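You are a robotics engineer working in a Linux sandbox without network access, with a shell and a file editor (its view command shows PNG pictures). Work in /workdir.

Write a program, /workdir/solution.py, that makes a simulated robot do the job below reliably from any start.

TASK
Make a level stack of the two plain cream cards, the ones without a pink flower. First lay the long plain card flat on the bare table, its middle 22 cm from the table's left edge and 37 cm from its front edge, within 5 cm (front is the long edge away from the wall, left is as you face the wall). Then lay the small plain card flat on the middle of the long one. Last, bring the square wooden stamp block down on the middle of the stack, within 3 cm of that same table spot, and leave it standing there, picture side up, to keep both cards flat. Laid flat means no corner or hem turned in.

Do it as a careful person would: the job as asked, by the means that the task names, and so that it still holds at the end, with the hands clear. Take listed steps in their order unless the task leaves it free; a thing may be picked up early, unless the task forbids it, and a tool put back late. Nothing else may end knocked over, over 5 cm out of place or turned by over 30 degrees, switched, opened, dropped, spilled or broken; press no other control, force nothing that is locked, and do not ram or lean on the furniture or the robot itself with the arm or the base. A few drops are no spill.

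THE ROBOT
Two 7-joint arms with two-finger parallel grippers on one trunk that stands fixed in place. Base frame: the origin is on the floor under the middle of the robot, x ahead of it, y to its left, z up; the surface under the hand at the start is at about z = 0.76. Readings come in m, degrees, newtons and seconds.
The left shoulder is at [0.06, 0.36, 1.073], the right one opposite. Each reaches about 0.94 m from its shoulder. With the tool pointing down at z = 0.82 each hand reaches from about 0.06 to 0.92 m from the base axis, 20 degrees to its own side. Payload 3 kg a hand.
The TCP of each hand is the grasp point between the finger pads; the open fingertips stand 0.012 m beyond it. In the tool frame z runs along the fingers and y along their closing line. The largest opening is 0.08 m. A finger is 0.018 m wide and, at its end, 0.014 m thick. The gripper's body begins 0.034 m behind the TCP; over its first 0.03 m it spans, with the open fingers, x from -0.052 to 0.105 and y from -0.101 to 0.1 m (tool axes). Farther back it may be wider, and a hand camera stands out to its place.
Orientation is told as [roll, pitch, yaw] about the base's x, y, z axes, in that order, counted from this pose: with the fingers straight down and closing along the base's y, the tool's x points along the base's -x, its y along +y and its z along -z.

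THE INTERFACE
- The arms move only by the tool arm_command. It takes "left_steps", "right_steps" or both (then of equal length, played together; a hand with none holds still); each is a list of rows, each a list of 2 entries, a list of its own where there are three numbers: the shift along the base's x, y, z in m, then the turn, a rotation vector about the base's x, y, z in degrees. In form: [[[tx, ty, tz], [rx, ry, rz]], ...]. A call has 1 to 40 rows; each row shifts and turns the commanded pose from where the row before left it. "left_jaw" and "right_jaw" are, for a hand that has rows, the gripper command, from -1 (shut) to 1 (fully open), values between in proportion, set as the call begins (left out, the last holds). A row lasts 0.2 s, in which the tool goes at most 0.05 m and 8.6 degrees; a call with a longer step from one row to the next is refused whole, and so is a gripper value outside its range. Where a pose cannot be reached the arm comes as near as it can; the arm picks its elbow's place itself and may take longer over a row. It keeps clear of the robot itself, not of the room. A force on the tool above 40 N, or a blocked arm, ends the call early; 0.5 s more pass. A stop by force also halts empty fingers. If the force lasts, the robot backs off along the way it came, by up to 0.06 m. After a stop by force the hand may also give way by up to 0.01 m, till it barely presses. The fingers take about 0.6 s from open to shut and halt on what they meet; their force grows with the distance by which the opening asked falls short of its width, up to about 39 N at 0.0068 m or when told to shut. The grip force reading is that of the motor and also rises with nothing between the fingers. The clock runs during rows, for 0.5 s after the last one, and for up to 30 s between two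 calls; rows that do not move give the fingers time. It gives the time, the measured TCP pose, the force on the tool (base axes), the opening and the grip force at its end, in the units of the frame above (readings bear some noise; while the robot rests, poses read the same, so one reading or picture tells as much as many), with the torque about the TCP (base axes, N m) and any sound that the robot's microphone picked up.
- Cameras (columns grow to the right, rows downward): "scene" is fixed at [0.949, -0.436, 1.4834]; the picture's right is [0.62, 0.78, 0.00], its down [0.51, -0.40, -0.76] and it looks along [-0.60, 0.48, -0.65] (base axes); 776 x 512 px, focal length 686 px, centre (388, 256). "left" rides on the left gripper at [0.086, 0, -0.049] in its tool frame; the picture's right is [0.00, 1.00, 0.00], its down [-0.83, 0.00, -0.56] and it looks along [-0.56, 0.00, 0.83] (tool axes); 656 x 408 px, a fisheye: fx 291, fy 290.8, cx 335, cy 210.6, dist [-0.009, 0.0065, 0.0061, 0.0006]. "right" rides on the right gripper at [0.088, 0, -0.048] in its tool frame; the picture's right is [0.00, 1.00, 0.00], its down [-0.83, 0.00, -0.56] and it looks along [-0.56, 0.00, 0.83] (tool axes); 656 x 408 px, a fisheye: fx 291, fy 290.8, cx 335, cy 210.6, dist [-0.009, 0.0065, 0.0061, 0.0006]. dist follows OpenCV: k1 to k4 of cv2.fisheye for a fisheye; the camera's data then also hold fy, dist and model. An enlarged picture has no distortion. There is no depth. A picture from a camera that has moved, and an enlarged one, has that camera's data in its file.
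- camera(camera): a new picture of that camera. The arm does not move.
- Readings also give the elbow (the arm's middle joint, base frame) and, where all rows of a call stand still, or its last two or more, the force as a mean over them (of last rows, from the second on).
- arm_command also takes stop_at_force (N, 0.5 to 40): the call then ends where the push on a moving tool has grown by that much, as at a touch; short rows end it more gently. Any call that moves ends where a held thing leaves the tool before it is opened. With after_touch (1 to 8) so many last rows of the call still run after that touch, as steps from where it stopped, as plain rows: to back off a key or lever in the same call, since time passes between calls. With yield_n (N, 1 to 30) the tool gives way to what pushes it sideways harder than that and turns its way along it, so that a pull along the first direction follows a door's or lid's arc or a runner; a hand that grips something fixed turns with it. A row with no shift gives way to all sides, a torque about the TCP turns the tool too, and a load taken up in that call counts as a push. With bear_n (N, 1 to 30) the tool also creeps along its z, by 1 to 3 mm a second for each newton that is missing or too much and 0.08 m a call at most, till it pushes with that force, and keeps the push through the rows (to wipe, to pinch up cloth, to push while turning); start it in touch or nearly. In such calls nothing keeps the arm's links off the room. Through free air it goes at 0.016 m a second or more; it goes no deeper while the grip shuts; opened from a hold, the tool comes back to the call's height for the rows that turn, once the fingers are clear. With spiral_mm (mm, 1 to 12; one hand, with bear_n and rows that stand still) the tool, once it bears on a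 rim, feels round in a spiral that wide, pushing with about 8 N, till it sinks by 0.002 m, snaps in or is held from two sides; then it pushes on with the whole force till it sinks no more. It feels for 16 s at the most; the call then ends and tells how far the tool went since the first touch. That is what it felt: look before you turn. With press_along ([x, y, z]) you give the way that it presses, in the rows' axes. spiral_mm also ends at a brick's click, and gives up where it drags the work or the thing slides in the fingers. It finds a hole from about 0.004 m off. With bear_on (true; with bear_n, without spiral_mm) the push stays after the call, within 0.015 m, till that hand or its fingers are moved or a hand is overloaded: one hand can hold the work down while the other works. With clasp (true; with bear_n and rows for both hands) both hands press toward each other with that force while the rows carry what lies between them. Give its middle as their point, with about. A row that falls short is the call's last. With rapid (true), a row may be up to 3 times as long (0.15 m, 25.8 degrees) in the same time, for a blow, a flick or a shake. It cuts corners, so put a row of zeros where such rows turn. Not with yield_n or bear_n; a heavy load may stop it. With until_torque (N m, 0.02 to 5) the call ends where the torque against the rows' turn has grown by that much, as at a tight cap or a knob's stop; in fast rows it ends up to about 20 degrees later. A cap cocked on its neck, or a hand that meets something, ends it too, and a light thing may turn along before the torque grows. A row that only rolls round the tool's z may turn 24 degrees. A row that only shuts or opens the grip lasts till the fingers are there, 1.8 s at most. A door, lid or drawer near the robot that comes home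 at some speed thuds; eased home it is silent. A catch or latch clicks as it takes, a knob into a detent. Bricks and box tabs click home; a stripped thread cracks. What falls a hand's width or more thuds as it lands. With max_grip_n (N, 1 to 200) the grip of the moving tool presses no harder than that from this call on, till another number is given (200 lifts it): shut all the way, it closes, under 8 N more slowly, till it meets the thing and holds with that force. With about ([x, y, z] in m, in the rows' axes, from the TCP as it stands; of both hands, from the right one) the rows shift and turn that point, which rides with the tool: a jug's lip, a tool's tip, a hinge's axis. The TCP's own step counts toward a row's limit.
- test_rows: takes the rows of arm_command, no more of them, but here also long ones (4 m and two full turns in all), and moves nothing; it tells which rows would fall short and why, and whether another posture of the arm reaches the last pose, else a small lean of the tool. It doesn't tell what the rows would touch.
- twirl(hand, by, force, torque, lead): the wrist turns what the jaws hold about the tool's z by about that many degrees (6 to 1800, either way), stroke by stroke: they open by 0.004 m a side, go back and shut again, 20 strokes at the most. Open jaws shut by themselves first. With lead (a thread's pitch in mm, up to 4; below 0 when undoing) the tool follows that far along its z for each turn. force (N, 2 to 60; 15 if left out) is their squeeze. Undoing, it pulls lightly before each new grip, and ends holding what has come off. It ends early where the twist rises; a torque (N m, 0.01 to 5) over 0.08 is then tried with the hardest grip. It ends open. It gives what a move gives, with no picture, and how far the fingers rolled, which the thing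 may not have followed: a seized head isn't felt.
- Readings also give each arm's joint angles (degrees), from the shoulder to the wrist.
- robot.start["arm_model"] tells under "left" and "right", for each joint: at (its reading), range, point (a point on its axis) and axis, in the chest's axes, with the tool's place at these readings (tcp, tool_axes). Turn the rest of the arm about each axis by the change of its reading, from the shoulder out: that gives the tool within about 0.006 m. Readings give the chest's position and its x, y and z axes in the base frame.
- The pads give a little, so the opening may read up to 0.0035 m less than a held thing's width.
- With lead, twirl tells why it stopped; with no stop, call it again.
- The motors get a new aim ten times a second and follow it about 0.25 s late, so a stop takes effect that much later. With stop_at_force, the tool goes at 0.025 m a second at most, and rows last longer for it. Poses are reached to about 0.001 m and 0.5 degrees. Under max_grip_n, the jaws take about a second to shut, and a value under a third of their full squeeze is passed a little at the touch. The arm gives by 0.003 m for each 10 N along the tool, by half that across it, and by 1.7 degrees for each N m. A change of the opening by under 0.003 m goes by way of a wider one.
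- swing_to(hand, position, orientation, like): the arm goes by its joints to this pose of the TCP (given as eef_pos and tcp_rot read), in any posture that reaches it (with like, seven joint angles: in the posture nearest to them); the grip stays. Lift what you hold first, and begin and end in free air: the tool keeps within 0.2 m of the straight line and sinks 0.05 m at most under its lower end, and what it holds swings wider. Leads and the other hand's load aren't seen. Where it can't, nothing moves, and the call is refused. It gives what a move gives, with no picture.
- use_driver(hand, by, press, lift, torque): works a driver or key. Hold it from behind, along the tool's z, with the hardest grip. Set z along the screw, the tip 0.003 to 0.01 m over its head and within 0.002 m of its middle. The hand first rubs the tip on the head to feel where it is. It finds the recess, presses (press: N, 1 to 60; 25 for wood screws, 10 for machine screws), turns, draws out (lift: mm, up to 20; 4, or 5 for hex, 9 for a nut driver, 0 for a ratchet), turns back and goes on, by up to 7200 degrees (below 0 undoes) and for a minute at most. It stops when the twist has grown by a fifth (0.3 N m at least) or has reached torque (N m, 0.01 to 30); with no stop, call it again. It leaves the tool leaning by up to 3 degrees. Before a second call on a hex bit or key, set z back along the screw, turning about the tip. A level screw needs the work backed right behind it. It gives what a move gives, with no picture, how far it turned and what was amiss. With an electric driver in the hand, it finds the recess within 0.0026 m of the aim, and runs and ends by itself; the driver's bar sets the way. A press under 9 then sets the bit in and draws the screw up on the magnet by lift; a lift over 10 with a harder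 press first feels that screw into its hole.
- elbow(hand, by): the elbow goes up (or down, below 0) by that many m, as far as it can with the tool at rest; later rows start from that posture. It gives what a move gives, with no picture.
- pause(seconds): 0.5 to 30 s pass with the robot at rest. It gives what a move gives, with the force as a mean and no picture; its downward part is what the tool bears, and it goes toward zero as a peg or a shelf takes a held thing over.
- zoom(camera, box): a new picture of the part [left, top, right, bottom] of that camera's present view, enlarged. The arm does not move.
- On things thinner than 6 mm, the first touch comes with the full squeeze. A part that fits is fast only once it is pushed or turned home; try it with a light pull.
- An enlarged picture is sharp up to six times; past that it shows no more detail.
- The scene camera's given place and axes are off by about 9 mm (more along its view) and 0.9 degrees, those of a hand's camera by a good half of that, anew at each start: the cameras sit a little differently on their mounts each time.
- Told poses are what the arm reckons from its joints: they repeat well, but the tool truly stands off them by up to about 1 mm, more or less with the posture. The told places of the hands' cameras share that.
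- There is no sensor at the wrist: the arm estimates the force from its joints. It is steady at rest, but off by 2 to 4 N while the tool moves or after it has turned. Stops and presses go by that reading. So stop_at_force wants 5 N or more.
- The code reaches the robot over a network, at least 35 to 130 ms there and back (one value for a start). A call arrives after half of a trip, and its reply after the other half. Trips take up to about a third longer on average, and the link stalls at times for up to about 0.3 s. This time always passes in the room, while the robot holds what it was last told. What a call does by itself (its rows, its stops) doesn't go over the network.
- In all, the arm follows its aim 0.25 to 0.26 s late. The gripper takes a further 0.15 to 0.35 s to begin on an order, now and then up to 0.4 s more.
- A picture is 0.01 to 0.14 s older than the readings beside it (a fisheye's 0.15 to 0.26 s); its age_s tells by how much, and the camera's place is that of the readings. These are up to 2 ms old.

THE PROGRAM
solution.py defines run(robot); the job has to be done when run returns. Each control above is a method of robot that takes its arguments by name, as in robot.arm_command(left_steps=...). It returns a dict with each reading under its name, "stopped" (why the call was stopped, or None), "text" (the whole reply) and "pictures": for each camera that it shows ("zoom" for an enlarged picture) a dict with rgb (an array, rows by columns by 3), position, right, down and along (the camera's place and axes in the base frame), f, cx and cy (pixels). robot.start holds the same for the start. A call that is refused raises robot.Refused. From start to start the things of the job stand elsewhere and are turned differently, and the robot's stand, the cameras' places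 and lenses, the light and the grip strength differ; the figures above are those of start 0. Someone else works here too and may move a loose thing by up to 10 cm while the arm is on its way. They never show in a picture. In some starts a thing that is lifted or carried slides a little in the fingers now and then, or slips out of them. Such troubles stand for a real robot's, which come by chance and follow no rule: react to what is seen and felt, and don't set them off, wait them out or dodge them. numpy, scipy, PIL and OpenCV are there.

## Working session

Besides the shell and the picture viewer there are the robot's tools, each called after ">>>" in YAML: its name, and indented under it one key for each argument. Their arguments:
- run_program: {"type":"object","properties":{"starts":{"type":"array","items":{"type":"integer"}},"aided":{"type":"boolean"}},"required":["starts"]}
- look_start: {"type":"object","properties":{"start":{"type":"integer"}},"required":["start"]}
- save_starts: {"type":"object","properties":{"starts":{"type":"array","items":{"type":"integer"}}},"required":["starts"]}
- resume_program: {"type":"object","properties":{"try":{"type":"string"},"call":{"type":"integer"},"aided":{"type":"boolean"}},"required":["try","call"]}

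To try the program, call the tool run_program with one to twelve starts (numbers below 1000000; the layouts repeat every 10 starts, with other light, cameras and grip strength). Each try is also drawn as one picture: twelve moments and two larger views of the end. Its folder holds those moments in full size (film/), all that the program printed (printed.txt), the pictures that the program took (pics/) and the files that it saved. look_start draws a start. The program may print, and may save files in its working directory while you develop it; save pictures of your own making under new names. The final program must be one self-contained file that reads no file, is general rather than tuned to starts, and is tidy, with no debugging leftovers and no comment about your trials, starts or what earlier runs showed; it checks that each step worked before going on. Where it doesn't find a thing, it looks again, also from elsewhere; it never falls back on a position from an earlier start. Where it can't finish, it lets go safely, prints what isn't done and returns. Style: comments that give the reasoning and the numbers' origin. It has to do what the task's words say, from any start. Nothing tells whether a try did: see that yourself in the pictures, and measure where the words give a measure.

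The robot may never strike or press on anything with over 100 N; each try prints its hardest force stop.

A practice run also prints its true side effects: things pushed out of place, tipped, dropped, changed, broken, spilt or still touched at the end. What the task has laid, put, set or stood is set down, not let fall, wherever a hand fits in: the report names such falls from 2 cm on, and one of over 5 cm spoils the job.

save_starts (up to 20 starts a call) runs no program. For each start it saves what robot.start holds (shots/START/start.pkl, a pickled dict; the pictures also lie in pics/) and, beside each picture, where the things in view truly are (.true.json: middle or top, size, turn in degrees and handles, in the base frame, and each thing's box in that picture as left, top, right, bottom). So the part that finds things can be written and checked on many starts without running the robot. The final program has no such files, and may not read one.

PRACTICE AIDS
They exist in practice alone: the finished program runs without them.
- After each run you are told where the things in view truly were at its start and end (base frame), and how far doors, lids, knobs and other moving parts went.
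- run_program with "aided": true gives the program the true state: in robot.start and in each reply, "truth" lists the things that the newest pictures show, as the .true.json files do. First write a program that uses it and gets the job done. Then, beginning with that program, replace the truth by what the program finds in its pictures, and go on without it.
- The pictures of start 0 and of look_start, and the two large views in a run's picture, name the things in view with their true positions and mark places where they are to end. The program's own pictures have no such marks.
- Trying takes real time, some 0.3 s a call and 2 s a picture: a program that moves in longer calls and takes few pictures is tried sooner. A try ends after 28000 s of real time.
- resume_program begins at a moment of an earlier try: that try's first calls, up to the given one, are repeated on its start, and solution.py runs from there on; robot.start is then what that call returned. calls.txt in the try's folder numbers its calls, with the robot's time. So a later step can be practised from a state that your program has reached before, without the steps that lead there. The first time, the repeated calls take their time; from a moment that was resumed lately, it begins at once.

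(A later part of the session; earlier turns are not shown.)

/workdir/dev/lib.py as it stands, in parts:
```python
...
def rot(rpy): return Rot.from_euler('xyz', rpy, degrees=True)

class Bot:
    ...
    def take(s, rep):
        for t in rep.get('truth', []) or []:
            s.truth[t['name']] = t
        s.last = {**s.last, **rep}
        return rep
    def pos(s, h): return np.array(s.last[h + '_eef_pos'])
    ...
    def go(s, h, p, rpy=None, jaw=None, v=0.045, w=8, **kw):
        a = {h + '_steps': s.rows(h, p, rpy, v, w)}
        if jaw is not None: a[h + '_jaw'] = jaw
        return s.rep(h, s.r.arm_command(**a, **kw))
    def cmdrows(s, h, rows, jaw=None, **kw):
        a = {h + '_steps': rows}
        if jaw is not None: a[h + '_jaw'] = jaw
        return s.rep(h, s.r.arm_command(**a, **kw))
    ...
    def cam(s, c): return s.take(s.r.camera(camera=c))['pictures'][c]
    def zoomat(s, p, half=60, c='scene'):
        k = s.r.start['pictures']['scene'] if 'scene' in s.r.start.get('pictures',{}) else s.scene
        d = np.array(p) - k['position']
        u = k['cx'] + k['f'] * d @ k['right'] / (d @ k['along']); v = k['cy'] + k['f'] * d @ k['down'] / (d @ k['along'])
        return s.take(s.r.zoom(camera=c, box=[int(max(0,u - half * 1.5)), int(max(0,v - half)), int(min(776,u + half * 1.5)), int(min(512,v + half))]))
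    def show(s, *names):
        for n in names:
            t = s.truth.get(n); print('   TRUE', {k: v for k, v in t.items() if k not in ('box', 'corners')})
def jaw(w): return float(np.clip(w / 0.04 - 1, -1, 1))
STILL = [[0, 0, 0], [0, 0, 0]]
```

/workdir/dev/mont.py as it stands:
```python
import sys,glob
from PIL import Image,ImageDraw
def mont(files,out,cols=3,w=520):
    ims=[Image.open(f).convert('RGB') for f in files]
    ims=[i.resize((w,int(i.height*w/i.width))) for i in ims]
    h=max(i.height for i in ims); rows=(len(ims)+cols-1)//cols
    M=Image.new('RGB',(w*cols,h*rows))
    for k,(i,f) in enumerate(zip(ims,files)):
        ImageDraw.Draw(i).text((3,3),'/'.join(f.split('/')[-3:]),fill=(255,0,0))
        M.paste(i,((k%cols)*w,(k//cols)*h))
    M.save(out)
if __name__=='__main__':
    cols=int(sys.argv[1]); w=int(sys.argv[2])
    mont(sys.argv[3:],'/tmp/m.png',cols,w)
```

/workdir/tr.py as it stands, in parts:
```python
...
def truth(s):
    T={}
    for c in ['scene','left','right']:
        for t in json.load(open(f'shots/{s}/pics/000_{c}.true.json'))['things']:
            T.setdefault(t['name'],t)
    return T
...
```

```bash
cd /workdir; d=$(ls -d runs/* | tail -1); head -c 3500 $d/printed.txt | cut -c1-220; python3 dev/mont.py 3 520 $(ls $d/pics/*.png | tail -n +4)
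```

```text
t=3.3 left p=[0.4, 0.4994, 1.0494] r=[0.0, 0.0, 0.0] F=[-1.1, 1.5, 1.3] T=[-0.32, -0.13, -0.02] w=0.0801 g=0.1 stop=None
== long
t=6.1 right p=[0.3498, -0.2299, 0.8998] r=[-0.1, 0.1, 83.2] F=[1.4, -1.4, -1.8] T=[0.11, 0.15, 0.38] w=0.07 g=0.0 stop=None
t=7.2 right p=[0.3499, -0.2297, 0.7852] r=[0.0, 0.1, 83.0] F=[1.8, -1.0, -1.5] T=[-0.09, 0.24, 0.47] w=0.07 g=0.1 stop=None
t=9.0 right p=[0.3504, -0.2296, 0.7736] r=[0.0, 0.1, 83.0] F=[-1.0, 0.2, -0.4] T=[0.01, -0.11, -0.09] w=0.07 g=0.0 stop=stopped in row 6 (right hand): the force on the tool changed by as much as was asked; the commanded 
t=10.0 right p=[0.3509, -0.2294, 0.7737] r=[0.0, 0.1, 83.0] F=[-1.3, -0.3, -0.3] T=[0.02, -0.24, -0.04] w=0.07 g=0.0 stop=stopped in row 3 (right hand): the force on the tool passed its limit at 40 N (the readings are fr
t=11.0 right p=[0.3511, -0.2291, 0.7736] r=[0.0, 0.1, 83.0] F=[-0.3, 0.6, 0.3] T=[-0.05, -0.18, -0.03] w=0.0599 g=0.0 stop=stopped in row 1 (right hand): the force on the tool passed its limit at 40 N (the readings are f
   TRUE {'name': 'paper offcut', 'centre': [0.347, -0.231, 0.76], 'top_z': 0.76, 'own_corners': [[0.301, -0.195, 0.76], [0.293, -0.254, 0.76], [0.392, -0.267, 0.76], [0.4, -0.207, 0.76]], 'lies_open': 1.0}
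t=12.3 right p=[0.3517, -0.2285, 0.7735] r=[0.0, 0.1, 83.0] F=[-1.8, 0.2, 1.1] T=[-0.07, -0.25, -0.2] w=0.0501 g=0.0 stop=stopped in row 2 (right hand): the force on the tool passed its limit at 40 N (the readings are fr
   TRUE {'name': 'paper offcut', 'centre': [0.344, -0.231, 0.76], 'top_z': 0.76, 'own_corners': [[0.298, -0.195, 0.76], [0.29, -0.254, 0.76], [0.389, -0.267, 0.76], [0.397, -0.208, 0.76]], 'lies_open': 1.0}
t=13.5 right p=[0.3524, -0.2278, 0.7749] r=[0.0, 0.1, 83.0] F=[-0.3, 0.7, 0.4] T=[-0.11, -0.1, -0.23] w=0.04 g=0.0 stop=stopped in row 3 (right hand): the force on the tool passed its limit at 40 N (the readings are from
   TRUE {'name': 'paper offcut', 'centre': [0.336, -0.231, 0.76], 'top_z': 0.76, 'own_corners': [[0.291, -0.195, 0.76], [0.282, -0.254, 0.76], [0.381, -0.268, 0.76], [0.389, -0.208, 0.76]], 'lies_open': 1.0}
t=15.0 right p=[0.3526, -0.2278, 0.8028] r=[0.0, 0.1, 83.0] F=[-1.5, 0.4, -1.2] T=[0.05, -0.18, -0.19] w=0.04 g=0.1 stop=None
   TRUE {'name': 'paper offcut', 'centre': [0.336, -0.231, 0.76], 'top_z': 0.76, 'own_corners': [[0.291, -0.194, 0.76], [0.283, -0.254, 0.76], [0.381, -0.268, 0.76], [0.389, -0.208, 0.76]], 'lies_open': 1.0}
t=16.1 right p=[0.3528, -0.2277, 0.7766] r=[0.0, 0.1, 83.0] F=[-0.9, 1.2, 0.2] T=[0.07, -0.18, -0.13] w=0.04 g=0.1 stop=None
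t=18.3 right p=[0.3527, -0.2279, 0.7764] r=[0.0, 0.1, 83.0] F=[-1.0, 1.2, -0.2] T=[0.01, -0.16, -0.19] w=0.0801 g=0.0 stop=None
t=20.2 right p=[0.3536, -0.2272, 0.8758] r=[0.0, 0.1, 83.0] F=[-1.8, -1.0, -0.3] T=[0.06, -0.37, -0.2] w=0.0801 g=0.1 stop=None
   TRUE {'name': 'paper offcut', 'centre': [0.336, -0.231, 0.76], 'top_z': 0.76, 'own_corners': [[0.291, -0.194, 0.76], [0.283, -0.254, 0.76], [0.381, -0.268, 0.76], [0.389, -0.208, 0.76]], 'lies_open': 1.0}
== edge
t=23.3 right p=[0.3356, -0.2315, 0.8997] r=[-0.1, -0.3, -7.9] F=[-2.3, 3.2, 1.5] T=[-0.09, -0.26, -0.57] w=0.075 g=0.0 stop=None
t=24.7 right p=[0.3363, -0.23
```

View /tmp/m.png

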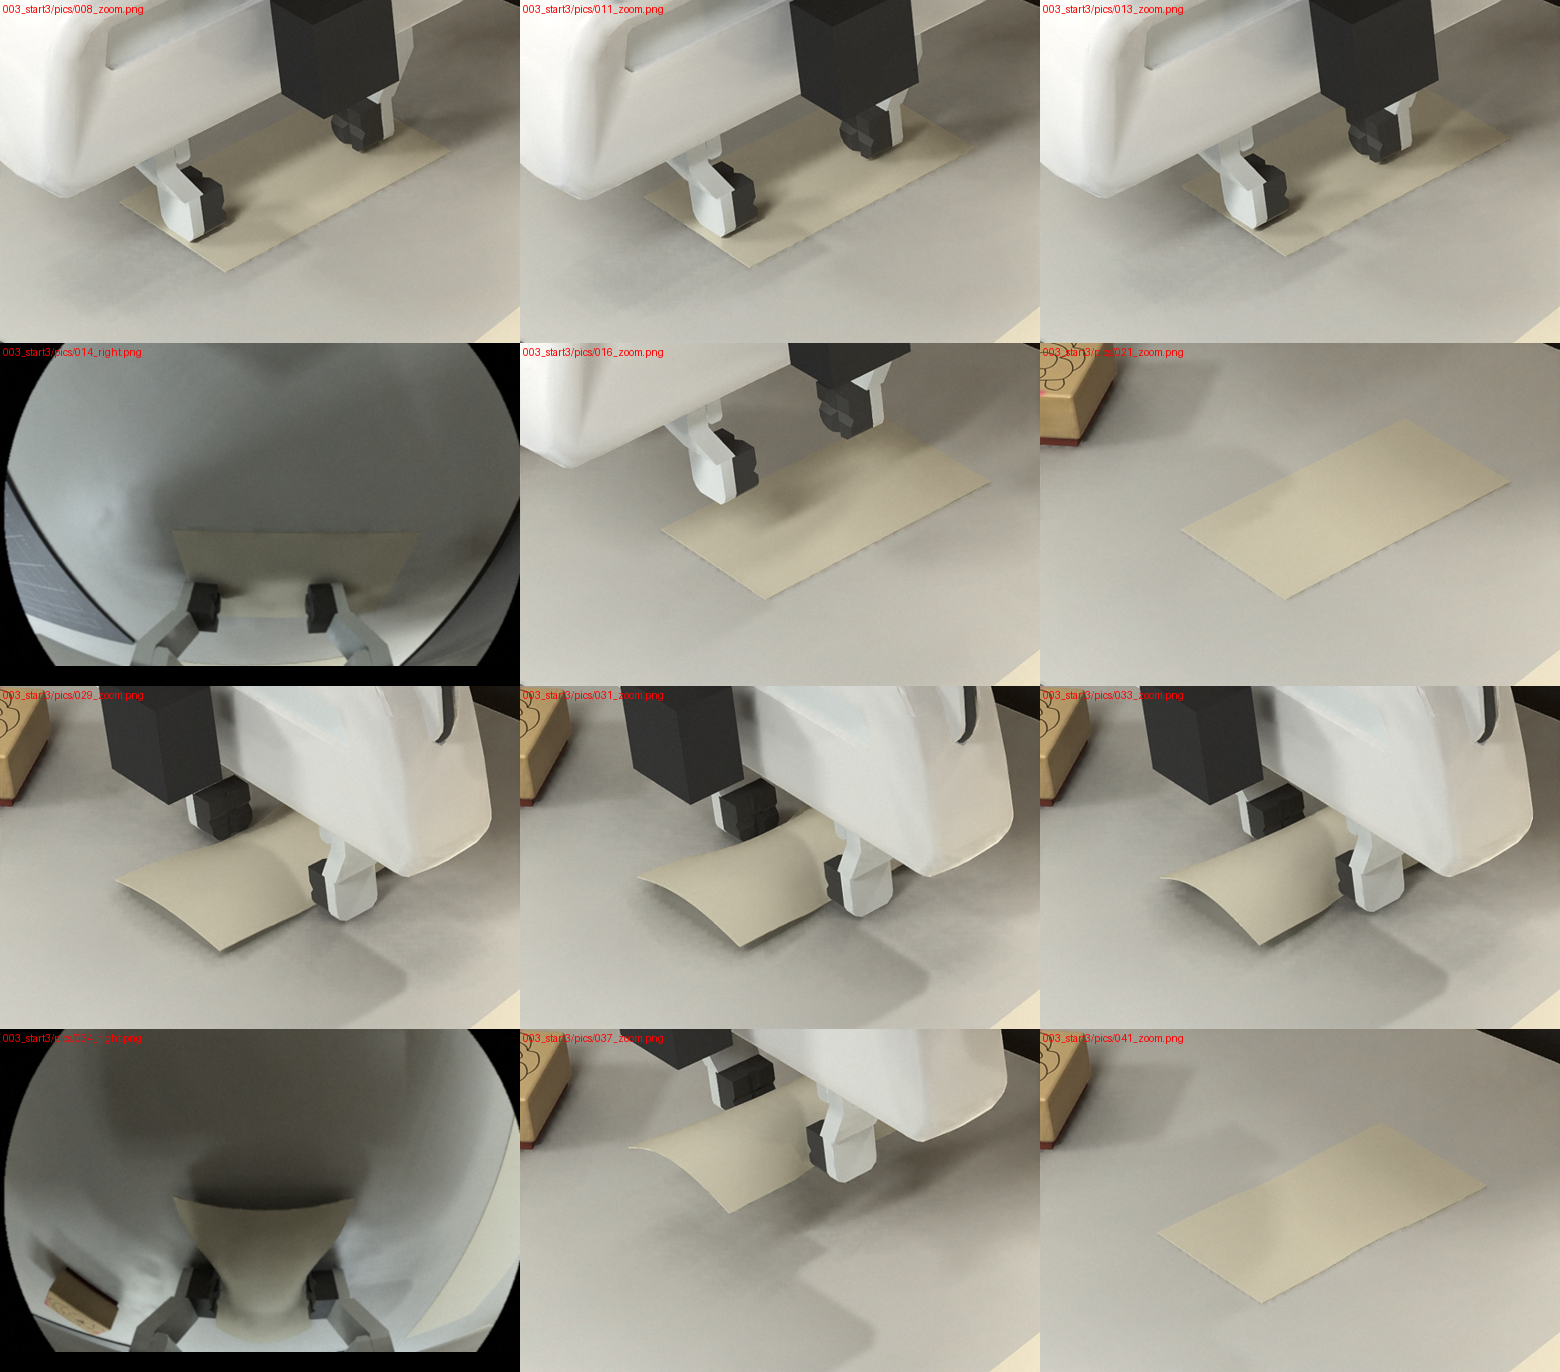

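```bash
cd /workdir; grep -A6 '== edge' runs/003_start3/printed.txt | cut -c1-200
cat >> dev/lib.py <<'E'
def cardpose(b,n):
    c=np.array(b.truth[n]['own_corners']); e=c[2]-c[1]+c[3]-c[0]
    return c.mean(0), np.degrees(np.arctan2(e[1],e[0]))
def pc(b,n):
    c,y=cardpose(b,n); t=b.truth[n]; print('   TRUE',n,c.round(4),round(y,1),t['top_z'],t['lies_open'])
def mean(b,h):
    r=b.take(b.r.pause(seconds=0.6)); print('   pause',r[h+'_eef_pos'],r[h+'_contact_force'],r.get(h+'_mean force'),r['stopped']); return r
E
sed -i 's/stop={r\[.stopped.\]}/stop={str(r["stopped"])[:75]}/; s/print(f"t=\(.*\)")$/print(f"""t=\1""")/' dev/lib.py; grep -n 't=' dev/lib.py
cat > dev/e3.py <<'E'
def run(robot):
    b = Bot(robot)
    S='blank card'
    h='left'
    b.go('right',[0.4,-0.4,1.05])
    c,yaw=cardpose(b,S)
    g=np.array(b.truth['table left side']['top'])
    b.go(h,[c[0],c[1],0.9],[0,0,yaw],jaw=jaw(0.05))
    b.go(h,[c[0],c[1],0.785],[0,0,yaw])
    mean(b,h)
    b.go(h,[c[0],c[1],0.76],None,v=0.002,stop_at_force=5)
    mean(b,h)
    for k in range(3):
        b.cmdrows(h,[[[0,0,-0.0005],[0,0,0]]])
        mean(b,h)
    d=g-c; d[2]=0
    for k in range(4):
        b.cmdrows(h,[[(d/32).tolist(),[0,0,0]]]*8)
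        mean(b,h)
        b.zoomat(b.pos(h),70); pc(b,S)
    b.cam(h)
    b.go(h,b.pos(h)+[0,0,0.1])
    b.cam(h); pc(b,S)
E
cat dev/lib.py dev/e3.py > solution.py
```

```text
== edge
t=23.3 right p=[0.3356, -0.2315, 0.8997] r=[-0.1, -0.3, -7.9] F=[-2.3, 3.2, 1.5] T=[-0.09, -0.26, -0.57] w=0.075 g=0.0 stop=None
t=24.7 right p=[0.3363, -0.2301, 0.7857] r=[0.0, 0.2, -8.1] F=[-1.5, 2.9, 4.5] T=[-0.19, -0.2, -0.3] w=0.075 g=0.0 stop=None
t=26.4 right p=[0.3363, -0.2312, 0.7725] r=[0.0, 0.2, -8.2] F=[0.2, 0.5, -0.7] T=[-0.12, 0.06, -0.15] w=0.075 g=0.1 stop=stopped in row 6 (right hand): the force on the tool passed its limit at 40 N (
t=28.6 right p=[0.3365, -0.231, 0.7724] r=[0.0, 0.0, -8.2] F=[0.0, 0.9, 8.7] T=[-0.1, -0.03, -0.18] w=0.0748 g=0.1 stop=None
t=29.7 right p=[0.3359, -0.2311, 0.7724] r=[0.0, 0.0, -8.2] F=[-0.4, 0.2, 0.3] T=[0.06, -0.02, -0.17] w=0.0563 g=2.5 stop=stopped in row 1 (right hand): the force on the tool passed its limit at 40 N 
   TRUE {'name': 'paper offcut', 'centre': [0.336, -0.231, 0.766], 'top_z': 0.769, 'own_corners': [[0.291, -0.194, 0.764], [0.283, -0.253, 0.764], [0.381, -0.267, 0.764], [0.389, -0.208, 0.764]], 'lie
34:        print(f"""t={r['t']:.1f} {h} p={r[h+'_eef_pos']} r={r[h+'_tcp_rot']} F={r[h+'_contact_force']} T={r[h+'_torque']} w={r[h+'_width']} g={r[h+'_finger_force']} stop={str(r["stopped"])[:75]}""")
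51:    c,y=cardpose(b,n); t=b.truth[n]; print('   TRUE',n,c.round(4),round(y,1),t['top_z'],t['lies_open'])
```

>>> run_program:
  starts: [3]
  aided: true

```text
start 3: the program ran to its end; ended at 30 s after 27 calls; force stops 0; side effects: none; picture: runs/004_start3/film.png
truly, at the start (base frame, m): blank card middle [0.37, -0.07, 0.76], its own corners [[0.261, -0.03, 0.76], [0.264, -0.118, 0.76], [0.479, -0.111, 0.76], [0.476, -0.022, 0.76]], 100% lying open; table left side top [0.58, 0.08, 0.76], turned -90.0 degrees; paper offcut middle [0.35, -0.23, 0.76], its own corners [[0.304, -0.194, 0.76], [0.297, -0.254, 0.76], [0.396, -0.266, 0.76], [0.403, -0.206, 0.76]], 100% lying open; rose rubber stamp middle [0.359, -0.367, 0.771], turned -149.0 degrees; white lamp head middle [0.796, -0.066, 1.188], turned to -0.0 degrees (shut 0.0, open 35.0); green ink pad lid middle [0.762, 0.14, 0.774], turned -94.0 degrees; porcelain palette middle [0.679, -0.366, 0.771], turned -55.0 degrees; pink ink pad lid middle [0.762, 0.045, 0.774], turned -87.0 degrees; green ink pad middle [0.762, 0.14, 0.767], turned -94.0 degrees; pink ink pad middle [0.762, 0.045, 0.767], turned -87.0 degrees; blue ink pad lid middle [0.762, 0.235, 0.774], turned -88.0 degrees; blue ink pad middle [0.762, 0.235, 0.767], turned -88.0 degrees; cutting mat middle [0.701, -0.45, 0.761], turned -90.0 degrees; purple ink cap middle [0.925, 0.128, 0.822], turned -88.0 degrees; blue ink cap middle [0.925, 0.094, 0.822], turned -97.0 degrees; orange ink cap middle [0.925, 0.162, 0.822], turned -85.0 degrees
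truly, at the end (base frame, m): blank card middle [0.581, 0.08, 0.76], its own corners [[0.472, 0.12, 0.76], [0.475, 0.032, 0.76], [0.691, 0.04, 0.76], [0.688, 0.128, 0.76]], 100% lying open; table left side top [0.58, 0.08, 0.76], turned -90.0 degrees; paper offcut middle [0.35, -0.23, 0.76], its own corners [[0.304, -0.194, 0.76], [0.297, -0.254, 0.76], [0.396, -0.266, 0.76], [0.403, -0.206, 0.76]], 100% lying open; rose rubber stamp middle [0.359, -0.367, 0.771], turned -149.0 degrees; pink ink pad lid middle [0.762, 0.045, 0.774], turned -87.0 degrees; pink ink pad middle [0.762, 0.045, 0.767], turned -87.0 degrees; green ink pad lid middle [0.762, 0.14, 0.774], turned -94.0 degrees; green ink pad middle [0.762, 0.14, 0.767], turned -94.0 degrees; blue ink pad lid middle [0.762, 0.235, 0.774], turned -88.0 degrees; blue ink pad middle [0.762, 0.235, 0.767], turned -88.0 degrees; blue ink cap middle [0.925, 0.094, 0.822], turned -97.0 degrees; purple ink cap middle [0.925, 0.128, 0.822], turned -88.0 degrees; green ink cap middle [0.925, 0.026, 0.822], turned -93.0 degrees; blue ink bottle middle [0.925, 0.094, 0.797], turned -97.0 degrees; teal ink bottle middle [0.925, 0.06, 0.797], turned -82.0 degrees; orange ink cap middle [0.925, 0.162, 0.822], turned -85.0 degrees
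truly, parts that move: white lamp head turns from 0 (shut) to 35 (open) degrees: -0 at the start, -0 to -0 on the way, -0 at the end
=[0.1, 0.0, 0.0] F=[0.7, 1.8, -0.1] T=[-0.17, 0.24, 0.14] w=0.0801 g=0.1 stop=None
t=3.9 left p=[0.3697, -0.0691, 0.8996] r=[0.1, -0.4, 2.3] F=[0.7, 2.4, 1.1] T=[-0.34, 0.18, -0.03] w=0.0501 g=0.1 stop=None
t=5.0 left p=[0.3699, -0.0712, 0.7859] r=[-0.1, 0.3, 1.7] F=[-0.3, 0.1, 1.7] T=[-0.06, 0.01, -0.02] w=0.0501 g=0.1 stop=None
   pause [0.3701, -0.0705, 0.7855] [-0.1, 0.5, 0.9] [-0.08, 0.38, 0.95] None
t=8.4 left p=[0.3703, -0.0707, 0.7732] r=[0.0, 0.3, 1.7] F=[0.1, 0.7, -0.8] T=[-0.06, -0.08, 0.0] w=0.0501 g=0.1 stop=stopped in row 8 (left hand): the force on the tool changed by as much as w
   pause [0.3703, -0.0707, 0.7732] [-0.1, 0.7, -0.8] [-0.08, 0.73, -0.68] None
t=10.3 left p=[0.3703, -0.0707, 0.7732] r=[-0.1, 0.3, 1.7] F=[-0.1, 0.8, -0.8] T=[-0.09, -0.06, 0.01] w=0.0501 g=0.1 stop=None
   pause [0.3703, -0.0707, 0.7732] [-0.2, 0.9, -0.9] [-0.12, 0.86, -0.85] None
t=12.2 left p=[0.3703, -0.0707, 0.7732] r=[0.0, 0.3, 1.7] F=[-0.4, 1.9, 1.2] T=[-0.05, -0.11, -0.04] w=0.0501 g=0.3 stop=None
   pause [0.3703, -0.0707, 0.7732] [-0.4, 1.6, 0.7] [-0.33, 1.72, 0.85] None
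t=14.1 left p=[0.3703, -0.0707, 0.7732] r=[0.0, 0.3, 1.7] F=[-0.3, 1.6, 0.8] T=[-0.06, -0.1, 0.01] w=0.0501 g=0.3 stop=None
   pause [0.3703, -0.0707, 0.7732] [-0.3, 1.6, 0.7] [-0.24, 1.59, 0.79] None
t=17.3 left p=[0.4223, -0.0345, 0.7731] r=[0.0, 0.2, 1.6] F=[-2.1, -0.4, 5.0] T=[-0.07, -0.26, -0.08] w=0.0501 g=0.0 stop=None
   pause [0.4225, -0.0343, 0.7731] [-2.1, -0.6, 4.4] [-2.15, -0.62, 4.51] None
   TRUE blank card [ 0.4225 -0.0337  0.76  ] 2.0 0.76 1.0
t=20.7 left p=[0.4747, 0.0037, 0.773] r=[-0.1, 0.3, 1.7] F=[-1.4, -1.6, 4.8] T=[0.18, -0.22, -0.1] w=0.0501 g=0.1 stop=None
   pause [0.4752, 0.0036, 0.773] [-1.9, -0.8, 4.6] [-1.84, -0.82, 4.55] None
   TRUE blank card [0.4755 0.0038 0.76  ] 2.0 0.76 1.0
t=24.0 left p=[0.528, 0.0424, 0.773] r=[0.0, 0.3, 1.7] F=[-0.7, 1.8, 2.8] T=[-0.14, -0.13, 0.03] w=0.0501 g=0.1 stop=None
   pause [0.528, 0.0424, 0.773] [-0.8, 1.7, 2.5] [-0.77, 1.71, 2.54] None
   TRUE blank card [0.5285 0.0427 0.76  ] 2.0 0.76 1.0
t=27.4 left p=[0.5813, 0.0798, 0.7731] r=[-0.1, 0.3, 1.8] F=[-1.7, -1.7, 4.1] T=[0.06, -0.23, 0.06] w=0.0501 g=0.0 stop=None
   pause [0.5813, 0.0798, 0.7731] [-1.9, -1.7, 4.1] [-1.8, -1.69, 4.18] None
   TRUE blank card [0.5815 0.08   0.76  ] 2.1 0.76 1.0
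t=29.8 left p=[0.5804, 0.0805, 0.871] r=[-0.1, 0.3, 1.7] F=[0.6, 1.2, -1.3] T=[-0.12, -0.02, -0.01] w=0.0501 g=0.0 stop=None
   TRUE blank card [0.5815 0.08   0.76  ] 2.1 0.76 1.0
```

```bash
cd /workdir; d=$(ls -d runs/* | tail -1); head -c 2000 $d/printed.txt | cut -c1-220; python3 dev/mont.py 3 520 $(ls $d/pics/*.png | tail -n +4)
```

```text
t=1.7 right p=[0.3999, -0.3999, 1.0499] r=[0.1, 0.0, 0.0] F=[0.7, 1.8, -0.1] T=[-0.17, 0.24, 0.14] w=0.0801 g=0.1 stop=None
t=3.9 left p=[0.3697, -0.0691, 0.8996] r=[0.1, -0.4, 2.3] F=[0.7, 2.4, 1.1] T=[-0.34, 0.18, -0.03] w=0.0501 g=0.1 stop=None
t=5.0 left p=[0.3699, -0.0712, 0.7859] r=[-0.1, 0.3, 1.7] F=[-0.3, 0.1, 1.7] T=[-0.06, 0.01, -0.02] w=0.0501 g=0.1 stop=None
   pause [0.3701, -0.0705, 0.7855] [-0.1, 0.5, 0.9] [-0.08, 0.38, 0.95] None
t=8.4 left p=[0.3703, -0.0707, 0.7732] r=[0.0, 0.3, 1.7] F=[0.1, 0.7, -0.8] T=[-0.06, -0.08, 0.0] w=0.0501 g=0.1 stop=stopped in row 8 (left hand): the force on the tool changed by as much as w
   pause [0.3703, -0.0707, 0.7732] [-0.1, 0.7, -0.8] [-0.08, 0.73, -0.68] None
t=10.3 left p=[0.3703, -0.0707, 0.7732] r=[-0.1, 0.3, 1.7] F=[-0.1, 0.8, -0.8] T=[-0.09, -0.06, 0.01] w=0.0501 g=0.1 stop=None
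   pause [0.3703, -0.0707, 0.7732] [-0.2, 0.9, -0.9] [-0.12, 0.86, -0.85] None
t=12.2 left p=[0.3703, -0.0707, 0.7732] r=[0.0, 0.3, 1.7] F=[-0.4, 1.9, 1.2] T=[-0.05, -0.11, -0.04] w=0.0501 g=0.3 stop=None
   pause [0.3703, -0.0707, 0.7732] [-0.4, 1.6, 0.7] [-0.33, 1.72, 0.85] None
t=14.1 left p=[0.3703, -0.0707, 0.7732] r=[0.0, 0.3, 1.7] F=[-0.3, 1.6, 0.8] T=[-0.06, -0.1, 0.01] w=0.0501 g=0.3 stop=None
   pause [0.3703, -0.0707, 0.7732] [-0.3, 1.6, 0.7] [-0.24, 1.59, 0.79] None
t=17.3 left p=[0.4223, -0.0345, 0.7731] r=[0.0, 0.2, 1.6] F=[-2.1, -0.4, 5.0] T=[-0.07, -0.26, -0.08] w=0.0501 g=0.0 stop=None
   pause [0.4225, -0.0343, 0.7731] [-2.1, -0.6, 4.4] [-2.15, -0.62, 4.51] None
   TRUE blank card [ 0.4225 -0.0337  0.76  ] 2.0 0.76 1.0
t=20.7 left p=[0.4747, 0.0037, 0.773] r=[-0.1, 0.3, 1.7] F=[-1.4, -1.6, 4.8] T=[0.18, -0.22, -0.1] w=0.0501 g=0.1 stop=None
   pause [0.4752, 0.0036, 0.773] [-1.9, -0.8, 4.6] [-1.84, -0.82, 4.55] None
   TRUE blank card [0.4755 0.0038 0.76  ] 2.0 0.76 1.0
t=24.0 left p=[0.528, 0.0424, 0.773] r=[0.0, 0.3, 1.7] F=[-0.7, 1.8, 2.8] T=[-0.14, -0.13, 0.03] w=0.0501 g=0.1 stop=None
   pause [0.528, 0.0424, 
```

View /tmp/m.png

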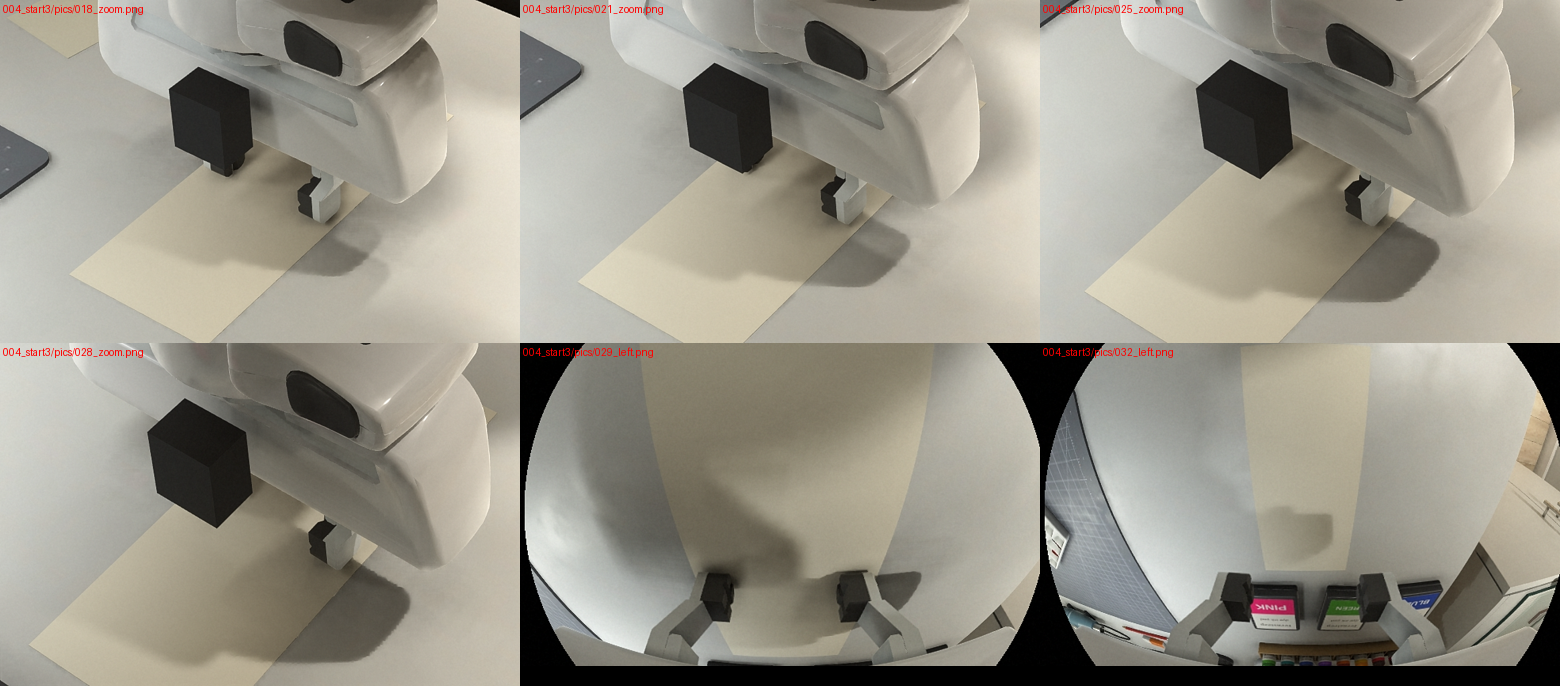

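```bash
cd /workdir; cat > dev/e4.py <<'E'
import json, io, contextlib
def wrap(a,p=180): return (a+p/2)%p-p/2
def run(robot):
    buf=io.StringIO()
    with contextlib.redirect_stdout(buf):
        try: run2(robot)
        except Exception as e:
            import traceback; print(traceback.format_exc())
    open('log.txt','w').write(buf.getvalue())
def run2(robot):
    b = Bot(robot)
    L,S,K='blank card','paper offcut','rose rubber stamp'
    g=np.array(b.truth['table left side']['top'])
    SH={'left':np.array([.06,.36]),'right':np.array([.06,-.36])}
    PARK={'left':[0.36,0.55,1.0],'right':[0.36,-0.55,1.0]}
    meta=[]
    def shot(h,tag):
        p=b.cam(h); meta.append(dict(tag=tag,hand=h,truth=json.loads(json.dumps(b.truth)),pos=b.pos(h).tolist(),rpy=b.last[h+'_tcp_rot']))
        json.dump(meta,open('meta.json','w'))
    def close(h,c,yaw,tag,H=0.17):
        d=rot([0,0,yaw]).apply([-0.03,0,0])
        b.go(h,[c[0]+d[0],c[1]+d[1],0.76+H],[0,0,yaw],jaw=1); shot(h,tag)
    def touch(h,c,yaw,w,pre):
        b.go(h,[c[0],c[1],0.80],[0,0,yaw],jaw=jaw(w))
        b.go(h,[c[0],c[1],0.778],[0,0,yaw],v=0.01)
        b.go(h,[c[0],c[1],0.766],None,v=0.001,stop_at_force=5)
        z=b.pos(h)[2]
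        b.cmdrows(h,[[[0,0,-pre/2],[0,0,0]]]*2+[STILL]*2)
        return z
    b.go('left',[0.36,0.25,1.0],[0,20,0]); b.go('right',[0.36,-0.25,1.0],[0,20,0])
    shot('left','survey'); shot('right','survey'); shot('scene' and 'left','survey2') if False else None
    b.go('right',PARK['right'],[0,0,0])
    h='left'; c,yaw=cardpose(b,L)
    for dy in (50,-50,0): close(h,c,yaw+dy,'long')
    touch(h,c,yaw,0.05,0.0015)
    d=g-c; d[2]=0
    b.cmdrows(h,[[(d/26).tolist(),[0,0,0]]]*26)
    b.go(h,b.pos(h)+[0,0,0.03],v=0.01); close(h,g,yaw,'long_done'); pc(b,L)
    def pick_hand(c):
        return min(SH,key=lambda k:max(np.linalg.norm(c[:2]-SH[k]),np.linalg.norm(g[:2]-SH[k])))
    def use(new):
        nonlocal h
        if new!=h: b.go(h,PARK[h],[0,0,0])
        h=new
    c,ys=cardpose(b,S); use(pick_hand(c))
    for dy in (50,-50,0): close(h,c,ys+dy,'small')
    z=touch(h,c,ys,0.08,0.0015)
    b.cmdrows(h,[STILL]*6,jaw=jaw(0.054)); shot(h,'small_held'); pc(b,S)
    b.cmdrows(h,[[[0,0,0.004],[0,0,0]]]*4); shot(h,'small_lift'); pc(b,S)
    b.go(h,[g[0],g[1],z+0.015],[0,0,yaw],v=0.02); shot(h,'small_over'); pc(b,S)
    b.go(h,[g[0],g[1],z+0.002],[0,0,yaw],v=0.003)
    b.cmdrows(h,[STILL]*5,jaw=jaw(0.075)); shot(h,'small_rel'); pc(b,S)
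    b.go(h,b.pos(h)+[0,0,0.03],v=0.01); close(h,g,yaw,'stack',0.08); close(h,g,yaw,'stack'); pc(b,S); pc(b,L)
    b.take(robot.zoom(camera=h,box=[235,90,435,260]))
    c=np.array(b.truth[K]['centre']); yk=wrap(b.truth[K]['yaw'],90); use(pick_hand(c))
    close(h,c,0,'stamp'); close(h,c,yk,'stamp',0.10)
    b.go(h,[c[0],c[1],0.82],[0,0,yk]); b.go(h,[c[0],c[1],z+0.004],[0,0,yk],v=0.01)
    b.cmdrows(h,[STILL]*6,jaw=-1); shot(h,'stamp_held')
    b.cmdrows(h,[[[0,0,0.004],[0,0,0]]]*4)
    b.go(h,[g[0],g[1],z+0.019],[0,0,yaw],v=0.02); shot(h,'stamp_over')
    b.go(h,[g[0],g[1],z+0.009],None,v=0.004)
    b.go(h,[g[0],g[1],z],None,v=0.001,stop_at_force=5)
    b.cmdrows(h,[STILL]*5,jaw=1)
    b.go(h,b.pos(h)+[0,0,0.04],v=0.01); close(h,g,yaw,'end'); pc(b,S); pc(b,L); b.show(K)
    b.take(robot.zoom(camera=h,box=[235,90,435,260]))
E
cat dev/lib.py dev/e4.py > solution.py
```

```text
(no output)
```

>>> run_program:
  starts: [8]
  aided: true

```text
start 8: the program ran to its end; ended at 82 s after 62 calls; force stops 1, the hardest at 40 N; side effects: none; picture: runs/005_start8/film.png
truly, at the start (base frame, m): blank card middle [0.37, 0.13, 0.76], its own corners [[0.261, 0.17, 0.76], [0.264, 0.082, 0.76], [0.479, 0.09, 0.76], [0.476, 0.178, 0.76]], 100% lying open; table left side top [0.58, 0.28, 0.76], turned -90.0 degrees; paper offcut middle [0.35, -0.03, 0.76], its own corners [[0.304, 0.006, 0.76], [0.297, -0.054, 0.76], [0.396, -0.066, 0.76], [0.403, -0.006, 0.76]], 100% lying open; rose rubber stamp middle [0.232, -0.219, 0.771], turned -10.0 degrees; porcelain palette middle [0.679, -0.165, 0.771], turned -55.0 degrees; cutting mat middle [0.701, -0.25, 0.761], turned -90.0 degrees; white lamp head middle [0.796, 0.134, 1.188], turned to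 -0.0 degrees (shut 0.0, open 35.0); stamped flower card middle [0.643, -0.321, 0.763], its own corners [[0.535, -0.278, 0.763], [0.536, -0.367, 0.763], [0.752, -0.365, 0.763], [0.751, -0.276, 0.763]], 100% lying open; pink ink pad lid middle [0.762, 0.245, 0.774], turned -87.0 degrees; pink ink pad middle [0.762, 0.245, 0.767], turned -87.0 degrees; green ink pad lid middle [0.762, 0.34, 0.774], turned -94.0 degrees; blue ink pad lid middle [0.762, 0.435, 0.774], turned -88.0 degrees; green ink pad middle [0.762, 0.34, 0.767], turned -94.0 degrees; blue ink pad middle [0.762, 0.435, 0.767], turned -88.0 degrees; water brush head middle [0.719, -0.371, 0.77], turned -178.0 degrees
truly, at the end (base frame, m): blank card middle [0.581, 0.282, 0.76], its own corners [[0.471, 0.321, 0.76], [0.475, 0.233, 0.76], [0.69, 0.243, 0.76], [0.687, 0.331, 0.76]], 100% lying open; table left side top [0.58, 0.28, 0.76], turned -90.0 degrees; paper offcut middle [0.351, -0.03, 0.76], its own corners [[0.305, 0.006, 0.76], [0.298, -0.053, 0.76], [0.396, -0.065, 0.76], [0.403, -0.006, 0.76]], 100% lying open; rose rubber stamp middle [0.58, 0.28, 0.772], turned 2.0 degrees; pink ink pad lid middle [0.762, 0.245, 0.774], turned -87.0 degrees; green ink pad lid middle [0.762, 0.34, 0.774], turned -94.0 degrees; pink ink pad middle [0.762, 0.245, 0.767], turned -87.0 degrees; green ink pad middle [0.762, 0.34, 0.767], turned -94.0 degrees; blue ink pad lid middle [0.762, 0.435, 0.774], turned -88.0 degrees; blue ink pad middle [0.762, 0.435, 0.767], turned -88.0 degrees; white lamp head middle [0.796, 0.134, 1.188], turned to -0.0 degrees (shut 0.0, open 35.0); blue ink cap middle [0.925, 0.294, 0.822], turned -97.0 degrees; teal ink cap middle [0.925, 0.26, 0.822], turned -82.0 degrees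; purple ink cap middle [0.925, 0.328, 0.822], turned -88.0 degrees; green ink cap middle [0.925, 0.226, 0.822], turned -93.0 degrees; orange ink cap middle [0.925, 0.362, 0.822], turned -85.0 degrees
truly, parts that move: white lamp head turns from 0 (shut) to 35 (open) degrees: -0 at the start, -0 to -0 on the way, -0 at the end
```

```bash
cd /workdir; d=$(ls -d runs/* | tail -1); ls $d; cat $d/log.txt $d/*/log.txt| sed 's/T=\[[^]]*\]//' | cut -c1-170; python3 dev/mont.py 4 400 $(ls $d/pics/*.png | tail -n +4)
```

```text
calls.txt
film
film.png
log.txt
meta.json
pics
printed.txt
solution.py
t=1.4 left p=[0.3595, 0.2503, 0.9998] r=[0.2, 20.1, 0.0] F=[0.3, 1.1, -1.6]  w=0.0799 g=0.1 stop=None
t=3.4 right p=[0.3599, -0.2502, 0.9994] r=[0.2, 19.8, -0.1] F=[0.8, 1.3, -1.2]  w=0.0799 g=0.0 stop=None
t=5.5 right p=[0.3596, -0.5494, 1.0007] r=[0.1, 0.2, 0.3] F=[-0.8, 1.5, -0.9]  w=0.0799 g=0.1 stop=None
t=7.5 left p=[0.3517, 0.1062, 0.9301] r=[0.1, -0.5, 52.4] F=[-0.4, 0.2, -2.9]  w=0.0799 g=0.0 stop=None
t=10.7 left p=[0.3502, 0.1512, 0.9295] r=[-0.1, 0.0, -48.0] F=[-1.0, 2.1, 0.9]  w=0.0799 g=0.0 stop=None
t=12.8 left p=[0.3402, 0.1289, 0.93] r=[0.2, 0.0, 2.2] F=[-0.4, 1.2, -0.8]  w=0.0799 g=0.0 stop=None
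t=14.2 left p=[0.3695, 0.13, 0.8009] r=[0.0, 0.2, 2.1] F=[-0.4, 0.3, -0.7]  w=0.05 g=0.2 stop=None
t=15.4 left p=[0.3702, 0.1312, 0.7776] r=[-0.2, 0.3, 2.1] F=[-0.7, 0.3, -0.7]  w=0.05 g=0.0 stop=None
t=17.2 left p=[0.3702, 0.13, 0.7735] r=[-0.2, 0.3, 2.1] F=[-0.6, 1.1, 0.0]  w=0.05 g=0.0 stop=stopped in row 6 (left hand): the force on the tool changed by as much as w
t=18.6 left p=[0.3704, 0.1299, 0.7733] r=[0.0, 0.2, 2.1] F=[-1.4, 1.4, 10.4]  w=0.05 g=0.0 stop=None
t=24.4 left p=[0.5806, 0.2807, 0.7732] r=[-0.1, 0.3, 2.1] F=[-1.3, 0.0, 4.8]  w=0.05 g=0.1 stop=None
t=25.8 left p=[0.5808, 0.2803, 0.8017] r=[-0.2, 0.3, 2.0] F=[0.8, 0.5, -0.5]  w=0.05 g=0.1 stop=None
t=27.1 left p=[0.5494, 0.2791, 0.93] r=[0.1, -0.3, 2.0] F=[1.7, 0.0, 0.4]  w=0.0799 g=0.0 stop=None
   TRUE blank card [0.5802 0.2812 0.76  ] 2.3 0.76 1.0
t=29.6 left p=[0.3281, -0.0502, 0.9303] r=[0.2, -0.3, 43.4] F=[0.2, 0.6, -2.3]  w=0.0799 g=0.1 stop=None
t=32.8 left p=[0.3339, -0.0045, 0.9298] r=[-0.3, 0.4, -57.3] F=[0.3, 1.5, 3.8]  w=0.0799 g=0.0 stop=None
t=35.0 left p=[0.3197, -0.0265, 0.93] r=[0.4, 0.1, -6.7] F=[0.7, 1.0, 1.7]  w=0.0799 g=0.1 stop=None
t=36.2 left p=[0.3497, -0.0305, 0.8005] r=[0.0, -0.1, -6.7] F=[0.0, 1.2, 1.0]  w=0.0799 g=0.1 stop=None
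t=37.4 left p=[0.3496, -0.0295, 0.7777] r=[-0.1, -0.2, -7.3] F=[0.6, 1.6, 0.9]  w=0.0799 g=0.1 stop=None
t=39.6 left p=[0.3499, -0.0295, 0.7723] r=[0.0, -0.2, -7.2] F=[-0.3, -1.0, 1.7]  w=0.0799 g=0.0 stop=stopped in row 8 (left hand): the force on the tool changed by as muc
t=41.0 left p=[0.3499, -0.0295, 0.7722] r=[0.0, -0.2, -7.2] F=[-1.5, -0.4, 7.1]  w=0.0799 g=0.1 stop=None
t=41.9 left p=[0.3502, -0.0298, 0.7724] r=[0.0, -0.1, -7.2] F=[1.1, -0.8, 0.1]  w=0.0643 g=2.7 stop=stopped in row 1 (left hand): the force on the tool passed its limit a
   TRUE paper offcut [ 0.3505 -0.0295  0.76  ] -7.0 0.76 1.0
t=43.4 left p=[0.3505, -0.03, 0.7885] r=[-0.1, -0.2, -7.2] F=[0.0, -0.3, 0.0]  w=0.0656 g=0.1 stop=None
   TRUE paper offcut [ 0.3505 -0.0295  0.76  ] -7.0 0.76 1.0
t=48.0 left p=[0.5804, 0.2804, 0.7861] r=[0.2, 0.2, 2.0] F=[-0.2, -1.4, 0.0]  w=0.0656 g=0.1 stop=None
   TRUE paper offcut [ 0.3505 -0.0295  0.76  ] -7.0 0.76 1.0
t=49.5 left p=[0.5802, 0.2795, 0.7742] r=[0.0, -0.3, 2.5] F=[-0.6, -1.0, 1.1]  w=0.0656 g=0.1 stop=None
t=51.5 left p=[0.5801, 0.2795, 0.7742] r=[0.0, -0.3, 2.5] F=[-0.1, -0.5, 0.7]  w=0.0755 g=0.0 stop=None
   TRUE paper offcut [ 0.3505 -0.0295  0.76  ] -7.0 0.76 1.0
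t=53.0 left p=[0.5797, 0.2797, 0.8037] r=[0.0, -0.3, 2.5] F=[-0.8, -0.9, 0.1]  w=0.0755 g=0.1 stop=None
t=54.4 left p=[0.55, 0.2792, 0.8405] r=[-0.2, 0.3, 2.0] F=[0.0, -0.9, -0.3]  w=0.0796 g=0.1 stop=None
t=55.5 left p=[0.5496, 0.2784, 0.93] r=[0.1, -0.1, 2.1] F=[0.1, -0.4, -0.3]  w=0.0796 g=0.0 stop=None
   TRUE paper offcut [ 0.3505 -0.0295  0.76  ] -7.0 0.76 1.0
   TRUE blank card [0.5802 0.2812 0.76  ] 2.3 0.76 1.0
t=59.0 left p=[0.2033, -0.2188, 0.9296] r=[0.3, -0.3, 0.1] F=[-0.7, -0.5, 1.5]  w=0.0796 g=0.0 stop=None
t=60.3 left p=[0.2023, -0.2133, 0.8605] r=[-0.4, 0.2, -9.9] F=[0.4, -0.7, -0.5]  w=0.0796 g=0.0 stop=None
t=61.5 left p=[0.2323, -0.2191, 0.8202] r=[0.0, 0.0, -10.4] F=[0.3, -1.0, -0.3]  w=0.0796 g=0.0 stop=None
t=63.0 left p=[0.2318, -0.2193, 0.7752] r=[0.0, 0.0, -9.9] F=[0.5, -0.7, 0.8]  w=0.0796 g=0.1 stop=None
t=65.2 left p=[0.2319, -0.2192, 0.7753] r=[0.0, 0.0, -9.9] F=[0.5, -0.5, 0.6]  w=0.0476 g=24.9 stop=None
t=66.7 left p=[0.2317, -0.2189, 0.7917] r=[0.0, 0.0, -9.9] F=[0.8, 0.0, 0.4]  w=0.0476 g=25.0 stop=None
t=73.5 left p=[0.579, 0.2802, 0.7915] r=[0.1, 0.1, 2.3] F=[-0.7, -1.9, -0.4]  w=0.0476 g=24.9 stop=None
t=74.7 left p=[0.5792, 0.2799, 0.7813] r=[0.1, 0.1, 2.4] F=[-0.3, -0.7, -0.1]  w=0.0476 g=24.6 stop=None
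t=77.4 left p=[0.5813, 0.2791, 0.7757] r=[0.2, 0.1, 2.4] F=[1.2, 0.3, 0.2]  w=0.0476 g=25.5 stop=stopped in row 10 (left hand): the force on the tool changed by as much a
t=79.4 left p=[0.58, 0.2796, 0.776] r=[0.2, 0.1, 2.4] F=[1.1, -1.2, -0.4]  w=0.0796 g=0.0 stop=None
t=80.9 left p=[0.5804, 0.2792, 0.8154] r=[0.2, 0.0, 2.4] F=[0.2, -0.3, -1.6]  w=0.0796 g=0.1 stop=None
t=82.2 left p=[0.5505, 0.2785, 0.93] r=[-0.3, -0.1, 1.8] F=[0.1, -1.1, -1.1]  w=0.0796 g=0.2 stop=None
   TRUE paper offcut [ 0.3505 -0.0295  0.76  ] -7.0 0.76 1.0
   TRUE blank card [0.5808 0.282  0.76  ] 2.7 0.76 1.0
   TRUE {'name': 'rose rubber stamp', 'centre': [0.58, 0.28, 0.772], 'size': [0.048, 0.048, 0.023], 'yaw': 2.0, 'tilt': 0, 'foot_top_z': [0.761, 0.784]}cat: 'runs/005_start8/*/log.txt': No such file or directory
```

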